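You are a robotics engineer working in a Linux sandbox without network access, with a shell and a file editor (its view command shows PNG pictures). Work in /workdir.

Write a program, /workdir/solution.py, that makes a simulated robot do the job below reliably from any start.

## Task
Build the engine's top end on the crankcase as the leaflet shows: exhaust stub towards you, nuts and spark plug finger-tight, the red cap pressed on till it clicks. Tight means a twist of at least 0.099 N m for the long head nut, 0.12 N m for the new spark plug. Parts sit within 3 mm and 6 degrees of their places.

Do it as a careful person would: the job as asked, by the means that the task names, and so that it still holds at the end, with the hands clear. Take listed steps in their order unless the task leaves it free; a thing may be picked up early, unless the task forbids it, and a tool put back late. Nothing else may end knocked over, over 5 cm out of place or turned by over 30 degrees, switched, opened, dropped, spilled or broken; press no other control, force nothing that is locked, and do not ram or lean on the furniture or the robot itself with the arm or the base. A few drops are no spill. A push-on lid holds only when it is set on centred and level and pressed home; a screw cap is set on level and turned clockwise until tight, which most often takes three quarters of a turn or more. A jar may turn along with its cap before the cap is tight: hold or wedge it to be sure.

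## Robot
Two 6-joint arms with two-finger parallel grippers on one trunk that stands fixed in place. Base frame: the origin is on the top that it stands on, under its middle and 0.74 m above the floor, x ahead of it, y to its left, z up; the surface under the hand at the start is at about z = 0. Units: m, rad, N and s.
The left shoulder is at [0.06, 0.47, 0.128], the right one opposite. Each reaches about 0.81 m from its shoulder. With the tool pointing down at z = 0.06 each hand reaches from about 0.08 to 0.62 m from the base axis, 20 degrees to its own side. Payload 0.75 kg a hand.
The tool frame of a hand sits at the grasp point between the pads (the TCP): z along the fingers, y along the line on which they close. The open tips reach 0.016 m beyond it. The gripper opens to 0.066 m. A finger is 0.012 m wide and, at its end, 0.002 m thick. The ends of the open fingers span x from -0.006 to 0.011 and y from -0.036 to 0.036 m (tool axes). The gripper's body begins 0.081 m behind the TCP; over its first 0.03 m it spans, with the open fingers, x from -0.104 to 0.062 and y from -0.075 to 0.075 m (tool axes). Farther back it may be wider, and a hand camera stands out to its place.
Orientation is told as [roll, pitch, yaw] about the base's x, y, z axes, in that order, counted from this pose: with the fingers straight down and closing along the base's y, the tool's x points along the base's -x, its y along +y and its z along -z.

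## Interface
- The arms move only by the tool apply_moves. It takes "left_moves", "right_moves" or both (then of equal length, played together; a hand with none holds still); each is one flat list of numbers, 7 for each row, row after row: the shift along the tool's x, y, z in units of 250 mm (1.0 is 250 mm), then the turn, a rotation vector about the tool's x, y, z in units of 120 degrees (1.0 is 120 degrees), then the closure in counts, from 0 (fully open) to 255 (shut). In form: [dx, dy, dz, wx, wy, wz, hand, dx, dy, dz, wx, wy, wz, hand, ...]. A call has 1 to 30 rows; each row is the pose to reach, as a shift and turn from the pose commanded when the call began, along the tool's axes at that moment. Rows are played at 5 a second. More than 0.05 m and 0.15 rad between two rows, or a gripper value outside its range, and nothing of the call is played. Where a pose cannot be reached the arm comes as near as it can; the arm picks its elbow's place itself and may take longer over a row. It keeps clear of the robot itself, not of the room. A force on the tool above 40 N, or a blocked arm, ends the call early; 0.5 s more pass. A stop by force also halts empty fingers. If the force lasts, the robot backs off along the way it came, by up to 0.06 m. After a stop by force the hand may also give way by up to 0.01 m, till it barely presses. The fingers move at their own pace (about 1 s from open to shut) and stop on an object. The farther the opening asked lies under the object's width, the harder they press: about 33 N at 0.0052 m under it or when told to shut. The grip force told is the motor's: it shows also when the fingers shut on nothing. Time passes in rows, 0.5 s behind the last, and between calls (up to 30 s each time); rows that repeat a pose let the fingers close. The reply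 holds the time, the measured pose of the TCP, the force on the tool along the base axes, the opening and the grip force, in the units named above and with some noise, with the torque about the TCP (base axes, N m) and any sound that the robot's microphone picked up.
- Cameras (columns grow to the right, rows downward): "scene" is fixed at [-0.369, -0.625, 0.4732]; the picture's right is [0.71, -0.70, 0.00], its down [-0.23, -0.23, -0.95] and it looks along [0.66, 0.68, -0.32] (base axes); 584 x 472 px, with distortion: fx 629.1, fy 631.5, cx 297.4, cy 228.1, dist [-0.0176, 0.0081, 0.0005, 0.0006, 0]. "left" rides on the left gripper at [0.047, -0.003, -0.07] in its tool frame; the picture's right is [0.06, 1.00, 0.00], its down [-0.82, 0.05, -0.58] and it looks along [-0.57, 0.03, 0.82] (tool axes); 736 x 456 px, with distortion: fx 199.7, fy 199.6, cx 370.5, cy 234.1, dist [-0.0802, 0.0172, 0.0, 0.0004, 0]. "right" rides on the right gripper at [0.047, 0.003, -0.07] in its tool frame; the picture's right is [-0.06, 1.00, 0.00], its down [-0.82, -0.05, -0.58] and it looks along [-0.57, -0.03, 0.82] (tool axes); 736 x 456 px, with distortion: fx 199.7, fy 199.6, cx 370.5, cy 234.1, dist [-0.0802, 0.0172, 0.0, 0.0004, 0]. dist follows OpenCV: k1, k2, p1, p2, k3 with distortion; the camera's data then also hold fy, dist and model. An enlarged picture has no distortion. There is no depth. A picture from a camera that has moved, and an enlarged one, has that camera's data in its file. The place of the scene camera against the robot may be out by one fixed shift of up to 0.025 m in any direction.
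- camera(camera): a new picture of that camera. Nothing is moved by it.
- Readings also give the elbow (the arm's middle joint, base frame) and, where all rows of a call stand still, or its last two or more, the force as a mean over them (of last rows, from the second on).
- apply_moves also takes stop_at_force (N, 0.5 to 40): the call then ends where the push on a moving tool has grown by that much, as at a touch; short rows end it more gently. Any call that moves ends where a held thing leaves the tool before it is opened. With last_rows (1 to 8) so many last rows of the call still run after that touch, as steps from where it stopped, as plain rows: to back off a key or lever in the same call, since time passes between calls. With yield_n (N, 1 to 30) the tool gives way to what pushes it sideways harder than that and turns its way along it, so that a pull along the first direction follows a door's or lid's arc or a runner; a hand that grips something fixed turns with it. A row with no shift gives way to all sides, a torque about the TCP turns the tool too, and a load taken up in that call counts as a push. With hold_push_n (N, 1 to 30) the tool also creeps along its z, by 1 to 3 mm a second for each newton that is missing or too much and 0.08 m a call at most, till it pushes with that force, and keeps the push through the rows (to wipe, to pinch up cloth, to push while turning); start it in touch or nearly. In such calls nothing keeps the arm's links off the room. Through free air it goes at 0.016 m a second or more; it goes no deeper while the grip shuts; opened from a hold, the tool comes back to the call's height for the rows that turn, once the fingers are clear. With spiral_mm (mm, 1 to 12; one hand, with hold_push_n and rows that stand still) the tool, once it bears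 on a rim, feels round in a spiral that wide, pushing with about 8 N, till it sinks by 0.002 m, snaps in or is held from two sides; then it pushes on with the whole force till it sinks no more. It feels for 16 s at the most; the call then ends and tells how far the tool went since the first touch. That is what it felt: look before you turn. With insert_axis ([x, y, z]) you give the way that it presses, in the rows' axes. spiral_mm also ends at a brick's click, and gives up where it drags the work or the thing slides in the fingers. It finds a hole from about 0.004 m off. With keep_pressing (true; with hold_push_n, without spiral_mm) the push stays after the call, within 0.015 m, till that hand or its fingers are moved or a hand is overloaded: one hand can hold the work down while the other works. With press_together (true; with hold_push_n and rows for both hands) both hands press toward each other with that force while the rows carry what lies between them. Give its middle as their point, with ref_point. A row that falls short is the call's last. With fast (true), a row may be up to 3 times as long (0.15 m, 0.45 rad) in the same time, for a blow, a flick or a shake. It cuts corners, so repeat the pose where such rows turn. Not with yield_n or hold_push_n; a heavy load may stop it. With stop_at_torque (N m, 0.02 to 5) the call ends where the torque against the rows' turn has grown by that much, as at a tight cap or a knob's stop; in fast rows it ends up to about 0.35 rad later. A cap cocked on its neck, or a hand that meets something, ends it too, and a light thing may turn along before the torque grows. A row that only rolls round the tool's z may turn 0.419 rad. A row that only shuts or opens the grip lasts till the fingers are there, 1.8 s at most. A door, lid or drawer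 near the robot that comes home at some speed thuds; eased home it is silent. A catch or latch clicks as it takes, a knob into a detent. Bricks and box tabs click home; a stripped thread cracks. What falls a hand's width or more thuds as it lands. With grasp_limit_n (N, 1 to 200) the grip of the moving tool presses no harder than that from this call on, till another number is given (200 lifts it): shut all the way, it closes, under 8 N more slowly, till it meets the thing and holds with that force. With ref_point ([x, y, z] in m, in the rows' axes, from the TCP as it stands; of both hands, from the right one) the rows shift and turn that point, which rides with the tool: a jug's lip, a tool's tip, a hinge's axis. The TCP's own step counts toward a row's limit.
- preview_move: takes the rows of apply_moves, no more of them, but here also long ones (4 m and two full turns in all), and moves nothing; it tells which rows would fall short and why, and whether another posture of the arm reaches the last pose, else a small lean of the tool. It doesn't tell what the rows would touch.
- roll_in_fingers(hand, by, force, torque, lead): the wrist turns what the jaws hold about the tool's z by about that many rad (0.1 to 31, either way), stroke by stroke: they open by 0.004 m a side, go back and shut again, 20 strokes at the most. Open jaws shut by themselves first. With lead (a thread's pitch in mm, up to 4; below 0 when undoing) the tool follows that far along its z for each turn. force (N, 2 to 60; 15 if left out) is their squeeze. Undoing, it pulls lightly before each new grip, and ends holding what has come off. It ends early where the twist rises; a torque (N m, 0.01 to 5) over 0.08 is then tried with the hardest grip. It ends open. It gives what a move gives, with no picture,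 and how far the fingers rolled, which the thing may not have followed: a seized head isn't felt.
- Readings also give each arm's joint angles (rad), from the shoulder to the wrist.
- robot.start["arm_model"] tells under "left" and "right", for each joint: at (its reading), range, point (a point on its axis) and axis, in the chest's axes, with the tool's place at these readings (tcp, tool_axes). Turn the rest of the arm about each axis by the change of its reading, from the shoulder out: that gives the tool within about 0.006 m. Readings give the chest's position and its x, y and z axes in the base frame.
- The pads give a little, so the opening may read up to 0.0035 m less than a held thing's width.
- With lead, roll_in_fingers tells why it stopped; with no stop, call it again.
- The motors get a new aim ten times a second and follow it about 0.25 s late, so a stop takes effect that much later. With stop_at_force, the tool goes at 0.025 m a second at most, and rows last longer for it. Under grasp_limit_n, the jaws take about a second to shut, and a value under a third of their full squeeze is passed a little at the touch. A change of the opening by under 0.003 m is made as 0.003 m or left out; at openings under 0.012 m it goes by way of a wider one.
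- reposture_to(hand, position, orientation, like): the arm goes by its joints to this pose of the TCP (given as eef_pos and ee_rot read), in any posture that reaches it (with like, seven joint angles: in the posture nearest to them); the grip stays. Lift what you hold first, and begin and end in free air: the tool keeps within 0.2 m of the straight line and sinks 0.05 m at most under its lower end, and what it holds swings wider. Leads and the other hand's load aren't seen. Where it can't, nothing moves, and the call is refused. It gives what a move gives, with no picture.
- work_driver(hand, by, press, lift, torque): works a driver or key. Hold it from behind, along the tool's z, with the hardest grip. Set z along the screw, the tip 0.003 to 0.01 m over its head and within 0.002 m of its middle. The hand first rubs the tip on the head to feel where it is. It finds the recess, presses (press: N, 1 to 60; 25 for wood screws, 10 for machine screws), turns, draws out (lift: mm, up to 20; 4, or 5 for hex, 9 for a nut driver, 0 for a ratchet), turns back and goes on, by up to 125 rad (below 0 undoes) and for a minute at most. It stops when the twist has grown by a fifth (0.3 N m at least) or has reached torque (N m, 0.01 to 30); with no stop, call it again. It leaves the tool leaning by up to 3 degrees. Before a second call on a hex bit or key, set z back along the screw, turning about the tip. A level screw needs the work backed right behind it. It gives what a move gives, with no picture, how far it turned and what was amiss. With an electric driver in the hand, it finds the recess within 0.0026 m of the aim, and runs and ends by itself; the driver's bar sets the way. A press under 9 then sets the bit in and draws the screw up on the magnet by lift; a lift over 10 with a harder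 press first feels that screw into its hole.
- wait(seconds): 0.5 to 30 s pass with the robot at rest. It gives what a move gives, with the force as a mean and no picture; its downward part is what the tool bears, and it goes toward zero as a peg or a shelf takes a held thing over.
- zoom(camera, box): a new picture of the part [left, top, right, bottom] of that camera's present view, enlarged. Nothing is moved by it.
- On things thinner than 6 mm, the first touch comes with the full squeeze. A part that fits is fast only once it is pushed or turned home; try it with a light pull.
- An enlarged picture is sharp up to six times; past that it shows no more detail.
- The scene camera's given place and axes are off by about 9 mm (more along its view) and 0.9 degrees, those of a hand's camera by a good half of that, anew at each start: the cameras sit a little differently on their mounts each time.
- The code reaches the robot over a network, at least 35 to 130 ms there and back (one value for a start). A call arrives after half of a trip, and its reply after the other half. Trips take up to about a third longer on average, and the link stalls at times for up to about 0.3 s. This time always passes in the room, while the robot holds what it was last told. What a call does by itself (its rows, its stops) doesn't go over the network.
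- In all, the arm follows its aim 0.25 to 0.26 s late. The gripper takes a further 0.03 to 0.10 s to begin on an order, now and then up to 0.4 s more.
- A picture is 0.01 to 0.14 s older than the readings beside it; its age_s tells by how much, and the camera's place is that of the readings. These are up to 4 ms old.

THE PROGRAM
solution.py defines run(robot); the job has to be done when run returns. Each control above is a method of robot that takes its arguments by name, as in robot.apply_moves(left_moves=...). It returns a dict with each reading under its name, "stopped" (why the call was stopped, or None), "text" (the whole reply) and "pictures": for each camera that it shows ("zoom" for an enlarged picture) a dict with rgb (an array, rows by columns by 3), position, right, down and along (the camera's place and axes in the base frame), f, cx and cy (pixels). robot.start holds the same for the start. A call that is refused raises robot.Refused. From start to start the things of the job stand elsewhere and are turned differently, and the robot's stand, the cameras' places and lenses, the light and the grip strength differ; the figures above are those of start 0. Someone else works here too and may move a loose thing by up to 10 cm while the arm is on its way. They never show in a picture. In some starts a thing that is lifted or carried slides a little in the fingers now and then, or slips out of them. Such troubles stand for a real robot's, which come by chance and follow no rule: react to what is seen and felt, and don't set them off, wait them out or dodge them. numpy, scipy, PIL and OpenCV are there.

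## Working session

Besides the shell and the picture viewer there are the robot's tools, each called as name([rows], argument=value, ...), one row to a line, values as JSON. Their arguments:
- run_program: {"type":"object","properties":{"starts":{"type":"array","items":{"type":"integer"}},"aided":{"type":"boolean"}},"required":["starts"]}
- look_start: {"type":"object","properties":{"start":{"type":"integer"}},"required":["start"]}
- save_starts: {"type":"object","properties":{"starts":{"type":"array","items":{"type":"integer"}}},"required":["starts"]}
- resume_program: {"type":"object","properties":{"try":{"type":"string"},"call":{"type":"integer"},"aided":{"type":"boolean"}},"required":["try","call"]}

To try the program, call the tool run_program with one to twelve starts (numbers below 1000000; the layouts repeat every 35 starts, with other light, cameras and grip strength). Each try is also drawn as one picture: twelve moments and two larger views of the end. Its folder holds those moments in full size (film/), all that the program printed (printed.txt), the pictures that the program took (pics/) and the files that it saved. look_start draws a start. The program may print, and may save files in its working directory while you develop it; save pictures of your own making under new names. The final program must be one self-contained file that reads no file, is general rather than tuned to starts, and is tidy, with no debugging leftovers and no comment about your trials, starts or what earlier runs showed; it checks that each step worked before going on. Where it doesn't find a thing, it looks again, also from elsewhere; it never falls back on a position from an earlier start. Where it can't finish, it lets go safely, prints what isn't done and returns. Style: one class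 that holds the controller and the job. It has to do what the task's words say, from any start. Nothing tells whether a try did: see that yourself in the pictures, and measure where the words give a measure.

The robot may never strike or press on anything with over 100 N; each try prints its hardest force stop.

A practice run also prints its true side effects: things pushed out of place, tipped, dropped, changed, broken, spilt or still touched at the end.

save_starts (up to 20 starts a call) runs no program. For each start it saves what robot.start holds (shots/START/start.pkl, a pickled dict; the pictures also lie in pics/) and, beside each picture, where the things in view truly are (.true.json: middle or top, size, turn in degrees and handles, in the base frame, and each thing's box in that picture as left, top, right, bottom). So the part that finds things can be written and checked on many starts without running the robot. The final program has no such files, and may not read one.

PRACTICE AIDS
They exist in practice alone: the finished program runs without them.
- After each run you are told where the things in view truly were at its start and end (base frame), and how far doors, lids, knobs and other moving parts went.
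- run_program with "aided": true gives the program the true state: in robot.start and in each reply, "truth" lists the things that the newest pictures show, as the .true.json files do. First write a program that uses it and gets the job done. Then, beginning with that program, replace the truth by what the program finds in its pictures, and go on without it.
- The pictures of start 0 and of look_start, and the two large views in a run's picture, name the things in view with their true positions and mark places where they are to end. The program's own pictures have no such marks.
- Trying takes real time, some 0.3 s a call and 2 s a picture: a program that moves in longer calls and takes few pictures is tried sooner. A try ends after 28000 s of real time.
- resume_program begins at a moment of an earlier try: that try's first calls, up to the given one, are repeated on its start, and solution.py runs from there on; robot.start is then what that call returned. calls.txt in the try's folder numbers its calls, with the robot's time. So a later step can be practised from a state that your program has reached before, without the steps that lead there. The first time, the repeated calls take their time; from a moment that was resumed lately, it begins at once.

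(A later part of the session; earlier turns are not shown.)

```bash
cd /workdir && cat src/b_shapes.py src/c_arm.py
```

```text
# ---- the things of the job as convex solids and visible edges, drawn in millimetres ----

BEARINGS = np.radians(np.arange(0, 360, 15))
FACE_NORMALS = np.r_[np.c_[np.cos(BEARINGS), np.sin(BEARINGS), 0 * BEARINGS], [UP, -UP]]


def polygon(corners, spacing=2.5):
    corners = np.asarray(corners, float)
    return np.concatenate([np.linspace(a, b, max(1, round(np.linalg.norm(b - a) / spacing)), endpoint=False)
                           for a, b in zip(corners, np.roll(corners, -1, 0))])


def circle(radius, x=0, y=0):
    angles = np.linspace(0, 2 * np.pi, max(24, int(2.5 * radius)), endpoint=False)
    return np.c_[x + radius * np.cos(angles), y + radius * np.sin(angles)]


def hexagon(across_flats, turned=0, spacing=1.5):
    return polygon(circle(across_flats / np.sqrt(3))[turned // 15::4], spacing)


def oblong(half_x, half_y, corner=0.0, x=0, y=0):
    arcs = [np.array([np.cos(a), np.sin(a)]) * corner + [sx * (half_x - corner), sy * (half_y - corner)]
            for k, (sx, sy) in enumerate([(1, 1), (-1, 1), (-1, -1), (1, -1)])
            for a in (k + np.linspace(0, 1, 7 if corner else 1)) * np.pi / 2]
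    return polygon(arcs) + [x, y]


def prism(outline, bottom, top):
    return np.concatenate([np.c_[outline, np.full(len(outline), z)] for z in (bottom, top)])


def rim(outline, z):
    """Edge points round an outline; each row is a place, a direction and a radius of rounding."""
    ahead = np.roll(outline, -1, 0)
    flat = np.zeros((len(outline), 1))
    return np.c_[(outline + ahead) / 2, flat + z, unit(ahead - outline), flat, flat]


def line(start, end, radius=0.0, spacing=2.0):
    start, end = np.array(start, float), np.array(end, float)
    count = max(2, round(np.linalg.norm(end - start) / spacing))
    places = start + (np.arange(count)[:, None] + 0.5) / count * (end - start)
    return np.c_[places, np.tile([*unit(end - start), radius], (count, 1))]


def flanks(radius, bottom, top, x=0, y=0, spacing=1.0):
    """The two silhouette lines of an upright cylinder."""
    return np.concatenate([line([x, y, bottom], [x, y, top], r, spacing) for r in (radius, -radius)])


def hexagon_edges(across_flats, bottom, top, turned=0):
    return np.concatenate([rim(hexagon(across_flats, turned), z) for z in (bottom, top)]
                          + [line([*corner, bottom], [*corner, top], spacing=1.5) for corner in hexagon(across_flats, turned, 100)])


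def shape(solids, edges=(), normals=FACE_NORMALS):
    solids = [solid * MM for solid in solids]
    points = np.concatenate(solids)
    middle = (points.min(0) + points.max(0)) / 2
    return Record(solids=solids, normals=normals, offsets=np.array([(solid @ normals.T).max(0) for solid in solids]),
                  edges=np.concatenate([np.zeros((0, 7)), *edges]) * [MM, MM, MM, 1, 1, 1, MM],
                  points=points, middle=middle, radius=np.linalg.norm(points - middle, axis=1).max(), height=points[:, 2].max())


STUDS = [(-28, 28), (28, -28), (28, 28), (-28, -28)]
DOWEL_STUDS = STUDS[:2]
PEGS = [(-28.5, y) for y in (-66, -22, 22, 66)]
DECK, PISTON_TOP, STUD_TOP = 68.0, 117.0, 173.5


def bands(inner, bottom, top):
    """The solids of the cylinder's square section round a bore."""
    half, middle = (38 - inner) / 2, (38 + inner) / 2
    outlines = [oblong(38, half, half, 0, side * middle) for side in (-1, 1)]
    outlines += [oblong(half, 38, half, side * middle, 0) for side in (-1, 1)] + [circle(11, 0.88 * x, 0.88 * y) for x, y in STUDS]
    return [prism(outline, bottom, top) for outline in outlines]


def gasket_shape():
    return shape(bands(21, 0, 2), [rim(oblong(38, 38, 10), 2), rim(circle(21), 2)] + [rim(circle(5.2, *at), 2) for at in STUDS])


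SHAPES = {
    "crankcase": shape(
        [prism(oblong(55, 77), 0, 8), prism(oblong(41, 41, 8), 8, DECK), prism(oblong(28, 48), 8, 58),
         prism(oblong(14, 58), 8, 46), prism(oblong(7, 73), 8, 40), prism(circle(20), 74, PISTON_TOP - 2.5)]
        + [prism(circle(3, *at), DECK, STUD_TOP - 1.2) for at in STUDS]
        + [prism(circle(5.5, x, y), 8, 12) for x in (-45, 45) for y in (-67, 67)],
        [rim(oblong(55, 77), 8)[::2], rim(oblong(41, 41, 8), DECK), rim(circle(20), PISTON_TOP - 2.5),
         rim(circle(17.5), PISTON_TOP)]
        + [rim(circle(5.1, *at), DECK) for at in DOWEL_STUDS]
        + [flanks(3, DECK + 10, STUD_TOP - 15, *at, spacing=4) for at in STUDS]
        + [flanks(2.85, STUD_TOP - 14, STUD_TOP - 2, *at) for at in STUDS]
        + [rim(circle(r, *at), z) for at in STUDS for r, z in ((1.8, STUD_TOP), (2.9, STUD_TOP - 1.2))]),
    "studs": shape(
        [prism(circle(3, *at), STUD_TOP - 36, STUD_TOP - 1.2) for at in STUDS],
        [flanks(3, STUD_TOP - 36, STUD_TOP - 15, *at, spacing=2) for at in STUDS]
        + [flanks(2.85, STUD_TOP - 14, STUD_TOP - 2, *at) for at in STUDS]
        + [rim(circle(r, *at), z) for at in STUDS for r, z in ((1.8, STUD_TOP), (2.9, STUD_TOP - 1.2))]),
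    "board": shape(
        [prism(oblong(102, 86), 0, 9), prism(circle(13, 76.5, 44), 9, 26)]
        + [prism(circle(6, *at), 9, 19) for at in PEGS] + [prism(circle(2.6, *at), 19, 24) for at in PEGS]
        + [prism(circle(2.6, x, y), 9, 19) for x in (-81, 21) for _, y in PEGS],
        [rim(oblong(102, 86), 9)[::3], rim(circle(13, 76.5, 44), 26), rim(circle(7.5, 76.5, 44), 25)]
        + [rim(circle(2.6, x, y), 19)[::3] for x in (-81, 21) for _, y in PEGS]),
    "leaflet": shape([np.array([(x, y, z) for z in range(0, 261, 52) for x in (z * 150 / 260 - 97, 97) for y in range(-213, 214, 71)])],
                     [rim(oblong(95, 210), 0)[::3]], normals=np.r_[FACE_NORMALS, [unit([-260, 0, 150])]]),
    "mast": shape([prism(circle(55), 0, 55), prism(circle(40), 55, 110), prism(circle(27), 110, 900)]),
    "arm base": shape([prism(circle(114), 0, 150), prism(circle(95), 150, 185)]),
    "holder": shape([prism(oblong(41, 18), 0, 6)] + [prism(oblong(41, 3, 0, 0, y), 6, 15) for y in (-15, 15)],
                    [rim(oblong(41, 3, 0, 0, y), 15) for y in (-15, 15)]),
    "base gasket": gasket_shape(),
    "head gasket": gasket_shape(),
    "barrel": shape(
        [prism(oblong(38, 38, 10), 0, 66.5), prism(oblong(41, 41, 10), 10, 60), *bands(24, 66.5, 70)]
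        + [prism(oblong(16, y, 0, -55, 0), 38 - z, 38 + z) for y, z in ((12.5, 4), (9, 9), (4, 12.5))],
        [rim(oblong(38, 38, 10), 70), rim(circle(24), 70), rim(circle(20.5), 67)]
        + [rim(circle(5.1 if at in DOWEL_STUDS else 3.6, *at), 70) for at in STUDS]
        + [line([-44, 0, 38], [-70, 0, 38], r, 1.0) for r in (13.5, -13.5)]),
    "head": shape(
        [prism(oblong(42, 42, 10), 0, 12), prism(oblong(42, 15), 12, 30), prism(oblong(16, 41), 12, 17)]
        + [prism(circle(8.5, *at), 12, 18.5) for at in STUDS],
        [rim(oblong(42, 42, 10), 12), rim(circle(15.5), 30), rim(circle(8.3), 30)]
        + [rim(circle(r, *at), 18.5) for at in STUDS for r in (3.6, 8.5)]
        + [line([17 * s, y + d, 30], [42 * s, y + d, 30], spacing=4) for s in (-1, 1)
           for y in range(-14, 15, 7) for d in (-1.1, 1.1)]),
    "dowel": shape([prism(circle(5), 0.8, 13.2)],
                   [rim(circle(5), 0.8), rim(circle(5), 13.2), rim(circle(3.4), 14), rim(circle(3.4), 0), flanks(5, 1, 13)]),
    "washer": shape([prism(circle(8), 0, 3)], [rim(circle(8), 0), rim(circle(8), 3), rim(circle(3.5), 3)]),
    "nut": shape([prism(hexagon(13), 0, 24)], [hexagon_edges(13, 0, 24), rim(circle(3.2), 0), rim(circle(3.2), 24)]),
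    "plug": shape(
        [prism(circle(6.8), 0, 13.5), prism(circle(9.3), 13.5, 22), prism(hexagon(20.4, 30), 22, 30), prism(circle(5.5), 30, 61),
         prism(circle(3), 61, 68.2)],
        [flanks(6.8, 2, 13), flanks(9.3, 14, 21), rim(circle(9.3), 13.5), hexagon_edges(20.4, 22, 30, 30), flanks(5.5, 31, 61),
         rim(circle(5.5), 61), flanks(3, 61, 68), rim(circle(3), 68.2), rim(circle(2.2), 69)]),
    "cap": shape([prism(circle(10), 0, 38), np.r_[prism(circle(9.5), 38, 38), prism(circle(6.5), 50, 50)]],
                 [flanks(9.8, 0, 38, spacing=1.5), rim(circle(10), 0), rim(circle(6.5), 50), flanks(8.7, 40, 43), flanks(7.2, 46, 49)]),
}


# The large things: the height and the heights' range of the edges to seek from above, and the turns that look alike there.
LARGE = {"crankcase": (8, 0, 2), "leaflet": (0, 0, 2), "board": (9, 0, 2), "barrel": (70, 3, 4), "head": (21, 10, 2),
         "base gasket": (2, 0, 4), "head gasket": (2, 0, 4)}
# The loose things in the order in which they are sought, and how many there are.
STOCK = {"board": 1, "barrel": 1, "head": 1, "head gasket": 1, "base gasket": 1, "cap": 1, "plug": 1, "washer": 4, "nut": 4,
         "dowel": 4}
# Rings on the things that are told from others by their colour.
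COLOUR_RINGS = {"base gasket": prism(circle(27), 2, 2), "head gasket": prism(circle(27), 2, 2), "washer": prism(circle(6), 3, 3),
                "dowel": prism(circle(4.2), 4, 12)}
# Where the fingers take the round things: the height on the thing, how far beyond the TCP, and the width there.
RODS = {"dowel": (10, 12, 10), "washer": (1.5, 13.5, 16), "nut": (17.5, 10, 13), "plug": (42, 10, 11), "cap": (25, 9, 20)}
HEXAGONS = {"nut": RODS["nut"], "plug": (26.5, 11, 21)}
SLANTS = (0, -15, 15, -35, 35, -45, 45, -55, 55)
SLANTS_LYING = [sign * tilt for tilt in (35, 55, 75, 90, 105, 125, 145) for sign in (1, -1)]
# How each part goes on: its turns that are alike, the fingers' slants on it, the height at which it meets the engine,
# and how far below that it surely is on.
FITTINGS = {kind: Record(alike=alike, tilts=tilts, entry=entry * MM, enough=enough * MM) for kind, alike, tilts, entry, enough in [
    ("dowel", 24, SLANTS[:3], STUD_TOP, 4.5), ("base gasket", 4, SLANTS, STUD_TOP, 4.5),
    ("barrel", 1, (0, -10, 10, -18, 18), STUD_TOP, 4.5), ("head gasket", 4, SLANTS, STUD_TOP, 4.5),
    ("head", 2, SLANTS[:5], STUD_TOP, 4.5), ("washer", 24, SLANTS[:5], STUD_TOP, 4.5), ("nut", 12, (0, -12, 12), STUD_TOP, 3),
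    ("plug", 12, SLANTS[:1], 171, 3), ("cap", 24, SLANTS, 227.5, 12)]}
# The share of its edges that has to show for a gasket to count as being on the studs.
GASKETS = {"base gasket": 0.36, "head gasket": 0.45}
# The opening and the forces with which the fingertips press a part home.
PRESSINGS = {"dowel": (6, (32, 32, 32)), "barrel": (56, (15, 28)), "head": (21, (15, 28)), "washer": (7, (6, 14)),
             "cap": (0, (22, 30, 38))}
TORQUES = {"nut": 0.099, "plug": 0.12}
# The leaflet's steps: the part, its seat in the crankcase's frame, and how far above that the fingers leave it.
STEPS = ([("dowel", (*at, DECK - 7), 39) for at in DOWEL_STUDS] + [("base gasket", (0, 0, DECK), 55), ("barrel", (0, 0, 69.5), 0)]
         + [("dowel", (*at, 132.5), 14) for at in DOWEL_STUDS] + [("head gasket", (0, 0, 139.3), 22), ("head", (0, 0, 141.3), 0)]
         + [("washer", (*at, 159.3), 5) for at in STUDS] + [("nut", (*at, 162.3), 6) for at in STUDS]
         + [("plug", (0, 0, 158.7), 0), ("cap", (0, 0, 197.7), 0)])


def finger_section(back):
    """The least and the greatest x, and the y beyond the pad, of a finger so many millimetres behind its tip."""
    wedge = min(back, 60)
    return -0.5 - 0.49 * wedge, 7.5 + 0.38 * wedge, 0.1 * wedge, 2 + 0.46 * wedge


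def finger_shape():
    corners = np.array([(x, y, 16 - back) for back in (0, 60, 90)
                        for x in finger_section(back)[:2] for y in finger_section(back)[2:]])
    normals = unit([(-1, 0, 0.49), (1, 0, 0.38), (0, -1, -0.1), (0, 1, 0.46), (0, 0, 1), (0, 0, -1), (1, 0, 0), (0, 1, 0)])
    return shape([corners], normals=normals)


def hand_balls():
    """Balls (x, y, z, radius) that cover one finger, and the rest of the hand."""
    finger = []
    for back in (0, 4, 9, 15, 22, 30, 39, 49, 60, 72, 84):
        x0, x1, y0, y1 = finger_section(back)
        finger += [(x, y, 16 - back, 0.04 * back)
                   for x, y in polygon([(x0, y0), (x1, y0), (x1, y1), (x0, y1)], 4 + back / 8)]
    body = [(x, y, -86, 17) for x in (-10, 10) for y in range(-70, 71, 14)]
    body += [(x, y, z, 26) for x in (-100, -75) for y in (-12, 12) for z in (-116, -122)]
    body += [(48, 0, -82, 16), (32, 0, -88, 14), (-45, 0, -120, 22)] + [(0, 0, z, 48) for z in range(-130, -221, -30)]
    return np.array(finger) * MM, np.array(body) * MM


FINGER = finger_shape()
FINGER_BALLS, BODY_BALLS = hand_balls()


def thing(kind, pose, form=None, fixed=False):
    return Record(kind=kind, pose=pose, shape=form or SHAPES[kind], fixed=fixed, support=0.0, merit=0.0)


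def is_upright(item):
    return item.pose[2, 2] > 0.7 or item.kind == "washer"


def is_askew(item):
    """Whether a washer leans, or a large thing is tilted or lies on top of something."""
    if item.kind == "washer":
        return item.pose[2, 2] < 0.99
    return item.kind in LARGE and (item.pose[2, 2] < 0.9999 or item.pose[2, 3] > 0.02)


def turned_about(pose, count):
    return [pose @ frame(axes=about_z(2 * np.pi * k / count)) for k in range(count)]


def middle_of(item):
    return carry(item.pose, item.shape.middle)


def distance_to(item, points):
    """About how far the points lie outside a thing; never more than in truth."""
    heights = carry(inverse(item.pose), points) @ item.shape.normals.T
    return np.min([(heights - offsets).max(-1) for offsets in item.shape.offsets], 0)


def hidden_by(item, eye, points, growth=-0.3 * MM):
    """Which points the thing hides from the eye."""
    local = inverse(item.pose)
    room = item.shape.offsets + growth - carry(local, eye) @ item.shape.normals.T
    rates = ((points - eye) @ local[:3, :3].T @ item.shape.normals.T)[:, None]
    times = room / np.where(np.abs(rates) < 1e-9, 1e-9, rates)
    entry, leave = np.where(rates <= -1e-9, times, 0).max(-1), np.where(rates > -1e-9, times, 1).min(-1)
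    return (entry < leave).any(-1)


def fingers_of(tool, opening):
    mirror = np.diag([1.0, -1.0, 1.0, 1.0])
    return [thing("finger", tool @ side @ frame([0, opening / 2, 0]), FINGER) for side in (np.eye(4), mirror)]


class EngineBuilder:
    """The controller of the two arms and the job that they do."""

    def __init__(self, robot):
        self.robot = robot
        self.reading = robot.start
        self.arms = {}
        for hand in SIDE:
            told = self.told_pose(hand)
            shot = robot.start["pictures"][hand]
            self.arms[hand] = Record(aim=told, closure=0, errors=np.zeros(len(ERROR_SPREAD)), held=None, grip=None,
                                     lag=np.zeros((2, 6)), lens=self.lens_of(shot),
                                     mount=inverse(told) @ self.told_camera(shot))
        self.things = [thing("mast", frame(), fixed=True)]
        self.things += [thing("arm base", frame(shoulder_of(hand) * [1, 1, 0]), fixed=True) for hand in SIDE]
        self.engine = None
        self.wall = np.inf
        self.spares = []
        self.doubts = []
        self.trying, self.failed = [], []
        self.slipped = self.fallen = None
        self.heard = ""
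        self.dice = np.random.default_rng(0)

    def note(self, *words):
        pass

    # ---- readings and the arms' own errors ----

    def told_pose(self, hand):
        axes = Rotation.from_euler("xyz", self.reading[hand + "_ee_rot"]).as_matrix() @ POINT_DOWN
        return frame(self.reading[hand + "_eef_pos"], axes)

    @staticmethod
    def told_camera(shot):
        axes = np.array([shot["right"], shot["down"], shot["along"]], float).T
        return frame(shot["position"], Rotation.from_matrix(axes).as_matrix())

    @staticmethod
    def joint_signs(hand):
        return np.array([-SIDE[hand], 1, 1, -SIDE[hand], 1, -SIDE[hand]])

    def told_joints(self, hand):
        return np.delete(self.reading[hand + "_joint angles"], 2) * self.joint_signs(hand)

    def joint_errors(self, hand, q, errors=None):
        """What the joints truly stand off their readings: fixed offsets, and sag under the arm's weight."""
        errors = self.arms[hand].errors if errors is None else errors
        pose, elbow, wrist = linkage(hand, q)
        out = np.array([np.cos(q[0]), np.sin(q[0]), 0])
        bend = np.zeros(6)
        bend[1] = errors[12] * ((wrist - shoulder_of(hand)) @ out - 0.4) / 0.4
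        bend[2] = errors[13] * ((wrist - elbow) @ out - 0.28) / 0.28
        bend[4] = errors[14] * (about_z(q[0]) @ about_y(q[1] + q[2]) @ about_z(q[3]))[:, 1] @ np.cross(UP, pose[:3, 2])
        return errors[:6] + bend

    def footing(self, hand, errors=None):
        """How the arm's base is shifted and tilted."""
        errors = self.arms[hand].errors if errors is None else errors
        return frame(shoulder_of(hand) + errors[15:18], turn([*errors[18:20], 0])) @ frame(-shoulder_of(hand))

    def true_tool(self, hand, q, errors=None):
        return self.footing(hand, errors) @ tool_at(hand, q + self.joint_errors(hand, q, errors))

    def true_camera(self, hand, q, errors=None):
        errors = self.arms[hand].errors if errors is None else errors
        return self.true_tool(hand, q, errors) @ nudged(self.arms[hand].mount, errors[6:12])

    def tool(self, hand):
        """Where the tool truly is."""
        return self.true_tool(hand, self.told_joints(hand))

    def joints_for(self, hand, pose):
        """The joint readings at which the tool truly has this pose."""
        q = joints_at(hand, inverse(self.footing(hand)) @ pose)
        return q - self.joint_errors(hand, q - self.arms[hand].errors[:6])

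    # ---- moving ----

    def order(self, control, **arguments):
        self.reading = control(**arguments)
        self.heard += str(self.reading.get("heard") or "")

    def play(self, hand, path, **options):
        """Plays joint readings as rows; tells why the arm was stopped, or None."""
        arm = self.arms[hand]
        poses = [tool_at(hand, q) for q in path]
        for first in range(0, len(poses), 30):
            rows = []
            for pose in poses[first:first + 30]:
                step = inverse(arm.aim) @ pose
                rows += [*step[:3, 3] / 0.25, *turn_of(step[:3, :3]) / np.radians(120), arm.closure]
            self.order(self.robot.apply_moves, **{hand + "_moves": [float(v) for v in rows]}, **options)
            arm.aim = pose
            if self.reading["stopped"]:
                arm.aim = tool_at(hand, self.aim_for(hand, self.told_joints(hand), 0))
                self.note("stopped", hand, self.reading["stopped"])
                return self.reading["stopped"]
            if "out of reach" in self.reading["text"]:
                self.note("OUT OF REACH", path[-1])
                self.anchor(hand, self.aim_for(hand, self.told_joints(hand), 0))
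                return "out of reach"
        return None

    def anchor(self, hand, q):
        """Sends an arm to joint readings in absolute terms, so that its commanded pose is known again."""
        pose = tool_at(hand, q)
        like = np.insert(q * self.joint_signs(hand), 2, 0.0)
        angles = Rotation.from_matrix(pose[:3, :3] @ POINT_DOWN).as_euler("xyz")
        self.order(self.robot.reposture_to, hand=hand, position=pose[:3, 3].tolist(), orientation=angles.tolist(), like=like.tolist())
        self.arms[hand].aim = pose

    def rows_along(self, hand, corners, pace=1.0):
        """Joint readings from the present aim through the corners, spaced so that each makes one row."""
        last = joints_at(hand, self.arms[hand].aim)
        rows = []
        for corner in corners:
            count = 1
            while True:
                leg = [last + (corner - last) * k / count for k in range(count + 1)]
                poses = [tool_at(hand, q) for q in leg]
                steps = np.array([step_between(a, b) for a, b in zip(poses, poses[1:])])
                excess = max(np.linalg.norm(steps[:, :3], axis=1).max() / 0.046,
                             np.linalg.norm(steps[:, 3:], axis=1).max() / 0.14,
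                             np.abs(corner - last).max() / count / 0.2) / pace
                if excess <= 1:
                    break
                count = max(count + 1, int(count * excess))
            rows += leg[1:]
            last = corner
        return rows

    # ---- pictures ----

    @staticmethod
    def lens_of(shot):
        height, width = np.shape(shot["rgb"])[:2]
        return dict(fx=shot["f"], fy=shot.get("fy", shot["f"]), cx=shot["cx"], cy=shot["cy"], dist=shot.get("dist"),
                    size=np.array([width, height]))

    def picture(self, hand, box=None):
        if box is None:
            shot = self.robot.camera(camera=hand)["pictures"][hand]
        else:
            shot = self.robot.zoom(camera=hand, box=[int(round(v)) for v in box])["pictures"]["zoom"]
        q = self.told_joints(hand)
        return Record(rgb=np.asarray(shot["rgb"], np.uint8), hand=hand, joints=q, pose=self.true_camera(hand, q),
                      fingers=fingers_of(self.tool(hand), self.opening(hand) + 4 * MM * (self.arms[hand].held is not None)),
                      **self.lens_of(shot))

    def view(self, hand, q=None):
        """What a hand's camera would see at the joint readings q, or sees now."""
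        return Record(pose=self.true_camera(hand, self.told_joints(hand) if q is None else q), **self.arms[hand].lens)

    def close_up(self, hand, points, margin):
        """An enlarged picture that shows the points and a margin round them."""
        view = self.view(hand)
        pixels = project(view, np.reshape(points, (-1, 1, 3)) + margin * np.r_[view.pose[:3, :2].T, -view.pose[:3, :2].T])
        pixels = np.clip(pixels.reshape(-1, 2), 0, view.size)
        share = np.clip((np.ptp(pixels, axis=0) / view.size).max(), 1 / 6, 1)
        corner = np.clip((pixels.min(0) + pixels.max(0)) / 2 - share * view.size / 2, 0, (1 - share) * view.size)
        return self.picture(hand, [*corner, *(corner + share * view.size)])
```

```bash
cd /workdir && cat src/h_hand.py
```

```text
    # ---- choosing grasps ----

    @staticmethod
    def grasp_at(place, azimuth, tilt, depth, width, cost=0.0, ahead=3, spin=0.0):
        """The tool's pose in a thing's frame that has the place between the pads, so many millimetres beyond the TCP."""
        pose = frame(np.array(place) * MM, about_z(azimuth) @ about_y(np.radians(tilt)) @ POINT_DOWN @ about_z(spin))
        return Record(pose=pose @ frame([-ahead * MM, 0, -depth * MM]), width=width * MM, opening=(width + 11) * MM, cost=cost)

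    def grasps_for(self, item, tilts):
        quarters = np.arange(4) * np.pi / 2
        if item.kind in ("base gasket", "head gasket", "barrel"):
            radius, height, depths, width = (30, 62, [8], 21.5) if item.kind == "barrel" else (29.5, 1, [13, 15.5], 17)
            return [self.grasp_at([radius * np.cos(a), radius * np.sin(a), height], a + b, tilt, depth, width, abs(tilt) / 30 + depth - depths[0])
                    for a in quarters for b in quarters[1::2] for tilt in tilts for depth in depths]
        if item.kind == "head":
            return [self.grasp_at([0, 0, 25], a, tilt, 10, 31, abs(tilt) / 30) for a in quarters[::2] for tilt in tilts]
        station, depth, width = RODS[item.kind]
        if is_upright(item) and item.kind in HEXAGONS:
            station, depth, width = HEXAGONS[item.kind]
            return [self.grasp_at([0, 0, station], a, tilt, depth, width, abs(tilt) / 30, 0) for a in BEARINGS[::4] for tilt in tilts]
        if is_askew(item):
            top = np.arctan2(item.pose[2, 1], item.pose[2, 0])
            return [self.grasp_at([0, 0, station], top + np.pi * (tilt < 0), tilt, depth + less, width, abs(tilt) / 30 + less + abs(aside), 3 + aside)
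                    for tilt in SLANTS for less in (0, 1) for aside in (0, -2, 2)]
        if is_upright(item):
            return [self.grasp_at([0, 0, station], a, tilt, depth + less, width, abs(tilt) / 30 + 2 * less)
                    for a in BEARINGS for tilt in tilts for less in (0, 1.6)[:1 + (item.kind == "washer")]]
        top = np.arctan2(item.pose[2, 1], item.pose[2, 0])
        holds = [(station, width + 2 * (item.kind == "nut"), 0)] + [(55, 11, 2), (18, 20.5, 1)] * (item.kind == "plug" and 90 in tilts)
        grasps = [self.grasp_at([0, 0, station], top + roll + np.pi * (tilt < 0), tilt, depth + less, width, cost + 4 * abs(roll) + less / 3)
                  for station, width, cost in holds for roll in (0, -0.25, 0.25) for less in (0, 2) for tilt in tilts if abs(tilt) > 30]
        if 90 in tilts and item.kind != "plug":
            length = 2 * item.shape.middle[2] / MM
            grasps += [self.grasp_at([0, 0, length / 2], top + roll, 90, depth + less, length, 1 + abs(roll) + less / 3, spin=spin)
                       for roll in (0, -0.25, 0.25, -0.5, 0.5, -0.75, 0.75) for less in (0, 2) for spin in quarters[1::2]]
        return grasps

    def strain(self, hand, pose, opening, skip, rise=0.0):
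        """How awkward a pose is for an arm that has to come down to it upright; infinite where it cannot."""
        q = self.reach(hand, pose) if pose[2, 2] < -0.5 else None
        above = None if q is None else self.reach_leaning(hand, shifted(pose, rise * UP), 0.04)
        if above is None:
            return np.inf
        gaps = self.gaps(hand, q, opening, skip=skip)
        if gaps.min() < -BRUSH:
            return np.inf
        ends = np.minimum(above - JOINT_LOW, JOINT_HIGH - above)
        failures = sum(other == hand and np.abs(q - joints).max() < 0.3 for other, joints in self.failed)
        tightness = np.exp(-gaps / (4 * MM)).sum() * 3 + (gaps.min() < 0.3 * MM) * (8 - 4 * gaps.min() / MM)
        return tightness + np.exp(-ends / [0.1, 0.1, 0.2, 0.3, 0.08, 0.2]) @ [2, 2, 6, 2, 2, 2] + 4 * failures

    def handiness(self, item, tilts):
        """The least strain with which an arm gets hold of a thing."""
        options = [(grasp.cost + self.strain(hand, item.pose @ grasp.pose, grasp.opening, [item]), hand, grasp)
                   for hand in SIDE for grasp in self.grasps_for(item, tilts)]
        return next((cost for cost, hand, grasp in sorted(options, key=lambda option: option[0])
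                     if cost < np.inf and self.shaft(hand, item.pose @ grasp.pose, grasp.opening, skip=[item])), np.inf)

    def attempt(self, hand, pose):
        """Notes the posture that is tried next, so that another is chosen where it fails."""
        self.trying = [(hand, self.joints_for(hand, pose))]

    def plan(self, item, goals, tilts, rise=0.0):
        """The best arm, grasp and goal for carrying a thing to one of the goals in one go, or None."""
        known, options, poses = {}, [], [item.pose]
        if item.kind in ("dowel", "nut") and not is_upright(item):
            poses.append(item.pose @ frame(item.shape.middle * 2, about_y(np.pi)))

        def strain(hand, pose, opening, rise):
            key = (hand, rise, (pose.round(4) + 0.0).tobytes())
            if key not in known:
                known[key] = self.strain(hand, pose, opening, [item], rise)
            return known[key]

        for hand in SIDE:
            for pose in poses:
                for grasp in self.grasps_for(thing(item.kind, pose), tilts):
                    cost = grasp.cost + strain(hand, pose @ grasp.pose, grasp.opening, 0.0)
                    if cost < np.inf:
                        options.append(Record(cost=cost, hand=hand, grasp=grasp, start=pose, goal=None))
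        best = None
        for option in sorted(options, key=lambda option: option.cost):
            if best is not None and option.cost > best.cost - 0.5:
                break
            costs = [strain(option.hand, goal @ option.grasp.pose, option.grasp.opening, rise) for goal in goals]
            option.cost, option.goal = option.cost + min(costs), goals[np.argmin(costs)]
            if option.cost < (np.inf if best is None else best.cost) and all(
                    self.shaft(option.hand, pose @ option.grasp.pose, option.grasp.opening, skip=[item]) for pose in (option.start, option.goal)):
                best = option
        if best:
            self.note("plan", item.kind, best.hand, round(best.cost, 2), len(known),
                      self.reach(best.hand, best.start @ best.grasp.pose).round(2), self.reach(best.hand, best.goal @ best.grasp.pose).round(2))
        return best

    # ---- looking from the hand ----

    def show(self, picture, items):
        pass

    def near(self, item, picture):
        """The other things that may hide a part of this one in a picture."""
        eye, middle = picture.pose[:3, 3], middle_of(item)
        others = []
        loads = [self.in_hand(hand) for hand, arm in self.arms.items() if arm.held is not None and arm.held is not item]
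        for other in self.things + loads:
            share = np.clip((middle_of(other) - eye) @ (middle - eye) / np.sum((middle - eye) ** 2), 0, 1)
            if other is not item and np.linalg.norm(eye + share * (middle - eye) - middle_of(other)) < other.shape.radius + item.shape.radius:
                others.append(other)
        return others

    def look_at(self, hand, item, play, reach, drops=(0,), doubt=0.008):
        """Fits a thing to a close-up from where the hand is, trying it lower by each drop; tells the picture if it shows there."""
        picture = self.close_up(hand, carry(item.pose, item.shape.points), reach + 1 * MM)
        before, others, fits = item.pose, self.near(item, picture), []
        for drop in drops:
            item.pose = shifted(before, -drop * MM * UP)
            fits.append((self.fit(item, [picture], play, reach, others) - doubt * abs(drop), item.pose))
        item.support, item.pose = max(fits, key=lambda fit: fit[0])
        self.note("look", item.kind, [round(fit[0], 2) for fit in fits], (step_between(before @ frame(item.shape.middle), item.pose @ frame(item.shape.middle)) * 1e3).round(1))
        self.show(picture, [item])
        if item.support < 0.2:
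            item.pose = before
            return None
        return picture

    def in_hand(self, hand):
        """The held thing, put where the hand has it."""
        arm = self.arms[hand]
        arm.held.pose = self.tool(hand) @ arm.grip.pose
        return arm.held

    def holds(self, hand):
        return self.arms[hand].held is not None and self.opening(hand) > 0.55 * self.arms[hand].width

    def check_hold(self, hand):
        if self.arms[hand].held is not None and not self.holds(hand):
            raise Trouble(f"the {self.arms[hand].held.kind} slipped out of the fingers")

    def look_in_hand(self, hand):
        """Checks that the thing is still held, and sees how."""
        arm = self.arms[hand]
        self.check_hold(hand)
        item = self.in_hand(hand)
        axes = self.tool(hand)[:3, :3]
        if item.kind in RODS:
            level = unit(np.cross(UP, axes[:, 1]))
            play = freedom([0.35, 0.7, 1.5], [1.5, 4, 1.5], np.c_[level, axes[:, 1], np.cross(level, axes[:, 1])])
            self.look_at(hand, item, play, 3 * MM, (0, -3, 3, 6), 0.03)
        else:
            self.look_at(hand, item, freedom([1.5, 0.7, 1], [1.5, 4, 1.5], axes), 3 * MM, (0, -3, 3, 6))
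        arm.grip.pose = inverse(self.tool(hand)) @ item.pose

    def top_end(self):
        """The studs and the parts on them as one thing, with the edges that can be relied on."""
        solids, edges = [], []
        for item in [thing("studs", self.engine.pose)] + [item for item in self.things if item.fixed and item.kind in FITTINGS]:
            pose = inverse(self.engine.pose) @ item.pose
            if carry(pose, item.shape.points)[:, 2].max() > 0.135:
                solids += [carry(pose, solid) / MM for solid in item.shape.solids]
                if item.kind in ("studs", "head"):
                    own = item.shape.edges
                    edges.append(np.c_[carry(pose, own[:, :3]) / MM, own[:, 3:6] @ pose[:3, :3].T, own[:, 6] / MM])
        return thing("studs", self.engine.pose, shape(solids, edges))

    def sight_engine(self, hand, guess):
        """Where the engine stands as this arm sees it from where it is."""
        top = self.top_end()
        top.pose = guess
        picture = self.close_up(hand, carry(top.pose, top.shape.edges[:, :3]), 4 * MM)
        load = [self.in_hand(hand)] if self.arms[hand].held is not None else []
        support = self.fit(top, [picture], freedom([2, 2, 1], [0.2, 0.2, 0.7]), 4 * MM, load)
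        self.note("studs", round(support, 2), (step_between(guess @ frame([0, 0, .17]), top.pose @ frame([0, 0, .17])) * 1e3).round(1))
        self.show(picture, [top])
        return top.pose if support > 0.2 else guess

    # ---- taking up and setting down ----

    def pick(self, item, option):
        hand, grasp, arm = option.hand, option.grasp, self.arms[option.hand]
        item.pose = option.start
        way = item.pose[:3, 2] if item.kind in LARGE else UP

        def just_clear():
            pose = item.pose @ grasp.pose
            return shifted(pose, way * (((carry(item.pose, item.shape.points) - carry(pose, [0, 0, 16 * MM])) @ way).max() + 6 * MM))

        self.attempt(hand, item.pose @ grasp.pose)
        self.set_opening(hand, grasp.opening)
        self.travel(hand, self.free_air_over(hand, just_clear())[-1])
        if not self.look_at(hand, item, self.play_of(item, 3), 7 * MM):
            raise Trouble(f"the {item.kind} is no longer where it was")
        self.glide(hand, just_clear())
        if not self.look_at(hand, item, self.play_of(item, 1.5), 4 * MM):
            raise Trouble(f"the {item.kind} is no longer where it was")
        self.settle(hand, just_clear(), sideways=1.2 * MM, upwards=2.5 * MM, tilt=0.02, tries=3)
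        self.glide(hand, shifted(item.pose @ grasp.pose, 1 * MM * way))
        self.settle(hand, item.pose @ grasp.pose, [0, 0, 10 * MM], sideways=0.7 * MM, upwards=0.7 * MM)
        if (item.pose @ grasp.pose @ [0, 0, 16 * MM, 1])[2] > carry(item.pose, item.shape.points)[:, 2].max() - 2.6 * MM:
            self.press(hand, shifted(item.pose @ grasp.pose, -2 * MM * UP), [0, 0, 16 * MM], 3)
        self.look_at(hand, item, self.play_of(item, 1), 2 * MM)
        grip = inverse(self.tool(hand)) @ item.pose
        self.set_opening(hand, 0)
        self.note("closed", self.opening(hand), (step_between(inverse(grasp.pose), grip) * 1e3).round(1))
        if not 0.68 * grasp.width < self.opening(hand) < grasp.width + 3 * MM:
            self.set_opening(hand, grasp.opening)
            raise Trouble(f"the fingers missed the {item.kind}")
        across = grip[:3, :3] @ grasp.pose[:3, 1]
        grip = frame(axes=turn(np.cross(across, [0, 1, 0]) * [1, 0, 1])) @ grip
        grip[1, 3] -= (grip @ grasp.pose)[1, 3]
        self.forget(item)
        for other in self.things:
            other.fixed |= other.kind == "holder" and np.linalg.norm(middle_of(other) - middle_of(item)) < 0.02
        arm.held, arm.grip, arm.width = item, thing(item.kind, grip), grasp.width
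        arm.origin = None if is_askew(item) or item.kind == "washer" else item.pose
        if self.fallen is not None and self.fallen.kind == item.kind:
            self.fallen = None
        self.rise(hand)

    def unwedge(self, hand):
        """Draws fingertips that cannot open, since they have slid in between the head's boss and its fins, out half open."""
        width, pose = self.arms[hand].width, self.tool(hand)
        for slack in (1.7, 1.0, 2.4, 1.4, 2.0):
            if self.opening(hand) > width + 5 * MM:
                return
            self.glide(hand, pose)
            self.set_opening(hand, width + slack * MM)
            self.glide(hand, shifted(pose, 7 * MM * UP))
            self.set_opening(hand, width + 9 * MM)

    def let_go(self, hand):
        arm = self.arms[hand]
        self.relax(hand)
        item = self.in_hand(hand)
        self.set_opening(hand, arm.width + 9 * MM)
        if item.kind == "head":
            self.unwedge(hand)
        self.things.append(item)
        arm.held = arm.grip = None
        return item

    def set_down(self, hand, goal):
        arm = self.arms[hand]
        self.attempt(hand, goal @ inverse(arm.grip.pose))
        self.travel(hand, self.free_air_over(hand, goal @ inverse(arm.grip.pose))[-1])
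        self.look_in_hand(hand)
        pose, foot = goal @ inverse(arm.grip.pose), arm.grip.pose[:3, 3]
        self.glide(hand, shifted(pose, 6 * MM * UP))
        self.settle(hand, shifted(pose, 4 * MM * UP), foot, sideways=3 * MM, upwards=1.5 * MM, tries=3)
        self.press(hand, shifted(pose, (self.tool(hand) - pose)[:3, 3] * [1, 1, 0]), foot, 1.5)
        item = self.let_go(hand)
        item.pose, item.merit = frame([*item.pose[:2, 3], goal[2, 3]], goal[:3, :3]), 2.0
        self.rise(hand)

    def put_back(self, hand):
        """Sets a held thing down where it was taken from or, if it would not rest well there, level on a free spot."""
        arm = self.arms[hand]
        goals = [arm.origin] if arm.origin is not None else [frame([*spot, 0], about_z(yaw))
                                                             for spot in self.free_spots(arm.held) for yaw in BEARINGS[::2]]
        self.set_down(hand, min(goals, key=lambda goal: self.strain(hand, shifted(goal, 8 * MM * UP) @ inverse(arm.grip.pose), arm.width, [])))

    def free_spots(self, item):
        """Places on the bench with room for a thing, the roomy ones between the arms first."""
        spots = np.array([(x, y, 0.005) for x in np.arange(0.08, 0.45, 0.02) for y in np.arange(-0.3, 0.36, 0.02)])
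        room = np.min([distance_to(other, spots) for other in self.things if other is not item], 0) - item.shape.radius
        merit = np.where(room > min(0.018, room.max() - 0.012), 3 * np.minimum(room, 0.06) - 0.5 * np.abs(spots[:, 1]), -np.inf)
        chosen = []
        while len(chosen) < 12 and merit.max() > -np.inf:
            chosen.append(spots[merit.argmax(), :2])
            merit[np.linalg.norm(spots[:, :2] - chosen[-1], axis=1) < 0.06] = -np.inf
        return chosen

    def relay(self, item, goals, tilts, rise):
        """The best way to set a thing down where an arm can take it on to the goals: upright, or else lying where it can be stood up."""
        options, drop = [], 6 * MM * (item.kind == "washer" and is_askew(item))
        for spot in self.free_spots(item):
            first = self.plan(item, turned_about(frame([*spot, drop], goals[0][:3, :3]), 24 if item.kind in RODS else len(goals)), SLANTS)
            self.forget(item)
            second = first and self.plan(thing(item.kind, first.goal), goals, tilts, rise)
            self.things.append(item)
            if second:
                first.cost += second.cost
                options.append(first)
            if len(options) >= 3 and min(option.cost for option in options) < 3 + len(options):
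                break
        return min(options, key=lambda option: option.cost, default=None)

    def shift(self, item):
        """The best way to move a small thing, upright or lying as it is, to where it is easy to take, or None."""
        lying, options = not is_upright(item), []
        roll = lying * np.arctan2(item.pose[2, 1], -item.pose[2, 0])
        for spot in self.free_spots(item):
            if np.linalg.norm(spot - self.engine.pose[:2, 3]) > 0.19 and sum(map(bool, options)) < 3:
                self.forget(item)
                laid = [self.resting(item.kind, spot, yaw, lying, roll) for yaw in BEARINGS[::2]]
                goals = [other.pose for other in laid if not lying or self.handiness(other, (-45, 45)) < 4.5]
                self.things.append(item)
                options.append(goals and self.plan(item, goals, SLANTS_LYING if lying else SLANTS))
        return min(filter(None, options), key=lambda option: option.cost, default=None)

    @staticmethod
    def cheaper(option, detour, surcharge):
        """The cheaper of two ways to take a thing, either of which may be None."""
        if detour is not None:
            detour.cost += surcharge
        return min(filter(None, [option, detour]), key=lambda way: way.cost, default=None)

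    def fetch(self, kind, goals, tilts, rise):
        """Takes up a thing of a kind so that it can be brought to one of the goals; tells the hand and the goal."""
        for attempt in range(4):
            item = self.locate(kind)
            self.doubts.append(middle_of(item))
            direct = best = self.plan(item, goals, tilts, rise)
            if best is None or best.cost > 7 + 5 * ("gasket" in kind) + 6 * attempt:
                best = self.cheaper(best, self.relay(item, goals, tilts, rise), 2)
            if kind in RODS and not is_askew(item) and (best is None or best.cost > 14 + 6 * attempt):
                best = self.cheaper(best, self.shift(item), 7)
            if best is None:
                raise Trouble(f"no arm gets at the {kind}")
            self.pick(item, best)
            self.doubts.pop()
            if best is direct:
                return direct.hand, direct.goal
            self.set_down(best.hand, best.goal)
        raise Trouble(f"the {kind} could not be brought within reach")

    def shut_in(self, item):
        """Whether the barrel and the head, once on the engine, would make a small thing much harder to get at."""
        tilts, before = SLANTS if is_upright(item) else SLANTS_LYING, self.things
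        self.things = before + [thing(kind, self.engine.pose @ frame(np.array(seat) * MM)) for kind, seat, _ in STEPS if kind in ("barrel", "head")]
        later = self.handiness(item, tilts)
        self.things = before
        self.note("  shut in?", item.kind, round(later, 1), later > 6 and round(self.handiness(item, tilts), 1))
        return later > 6 and later > self.handiness(item, tilts) + 1.5

    def clear_corners(self):
        """Moves aside the small things that the engine would shut in as it grows."""
        for item in self.things[:]:
            near = np.linalg.norm((middle_of(item) - self.engine.pose[:3, 3])[:2]) < 0.18
            if item.kind in RODS and not item.fixed and near and self.trust(item) > item.merit - 0.6 and self.shut_in(item):
                item = self.examine(item)
                option = item and self.shift(item)
                if option:
                    self.doubts.append(middle_of(item))
                    self.pick(item, option)
                    self.set_down(option.hand, option.goal)
```

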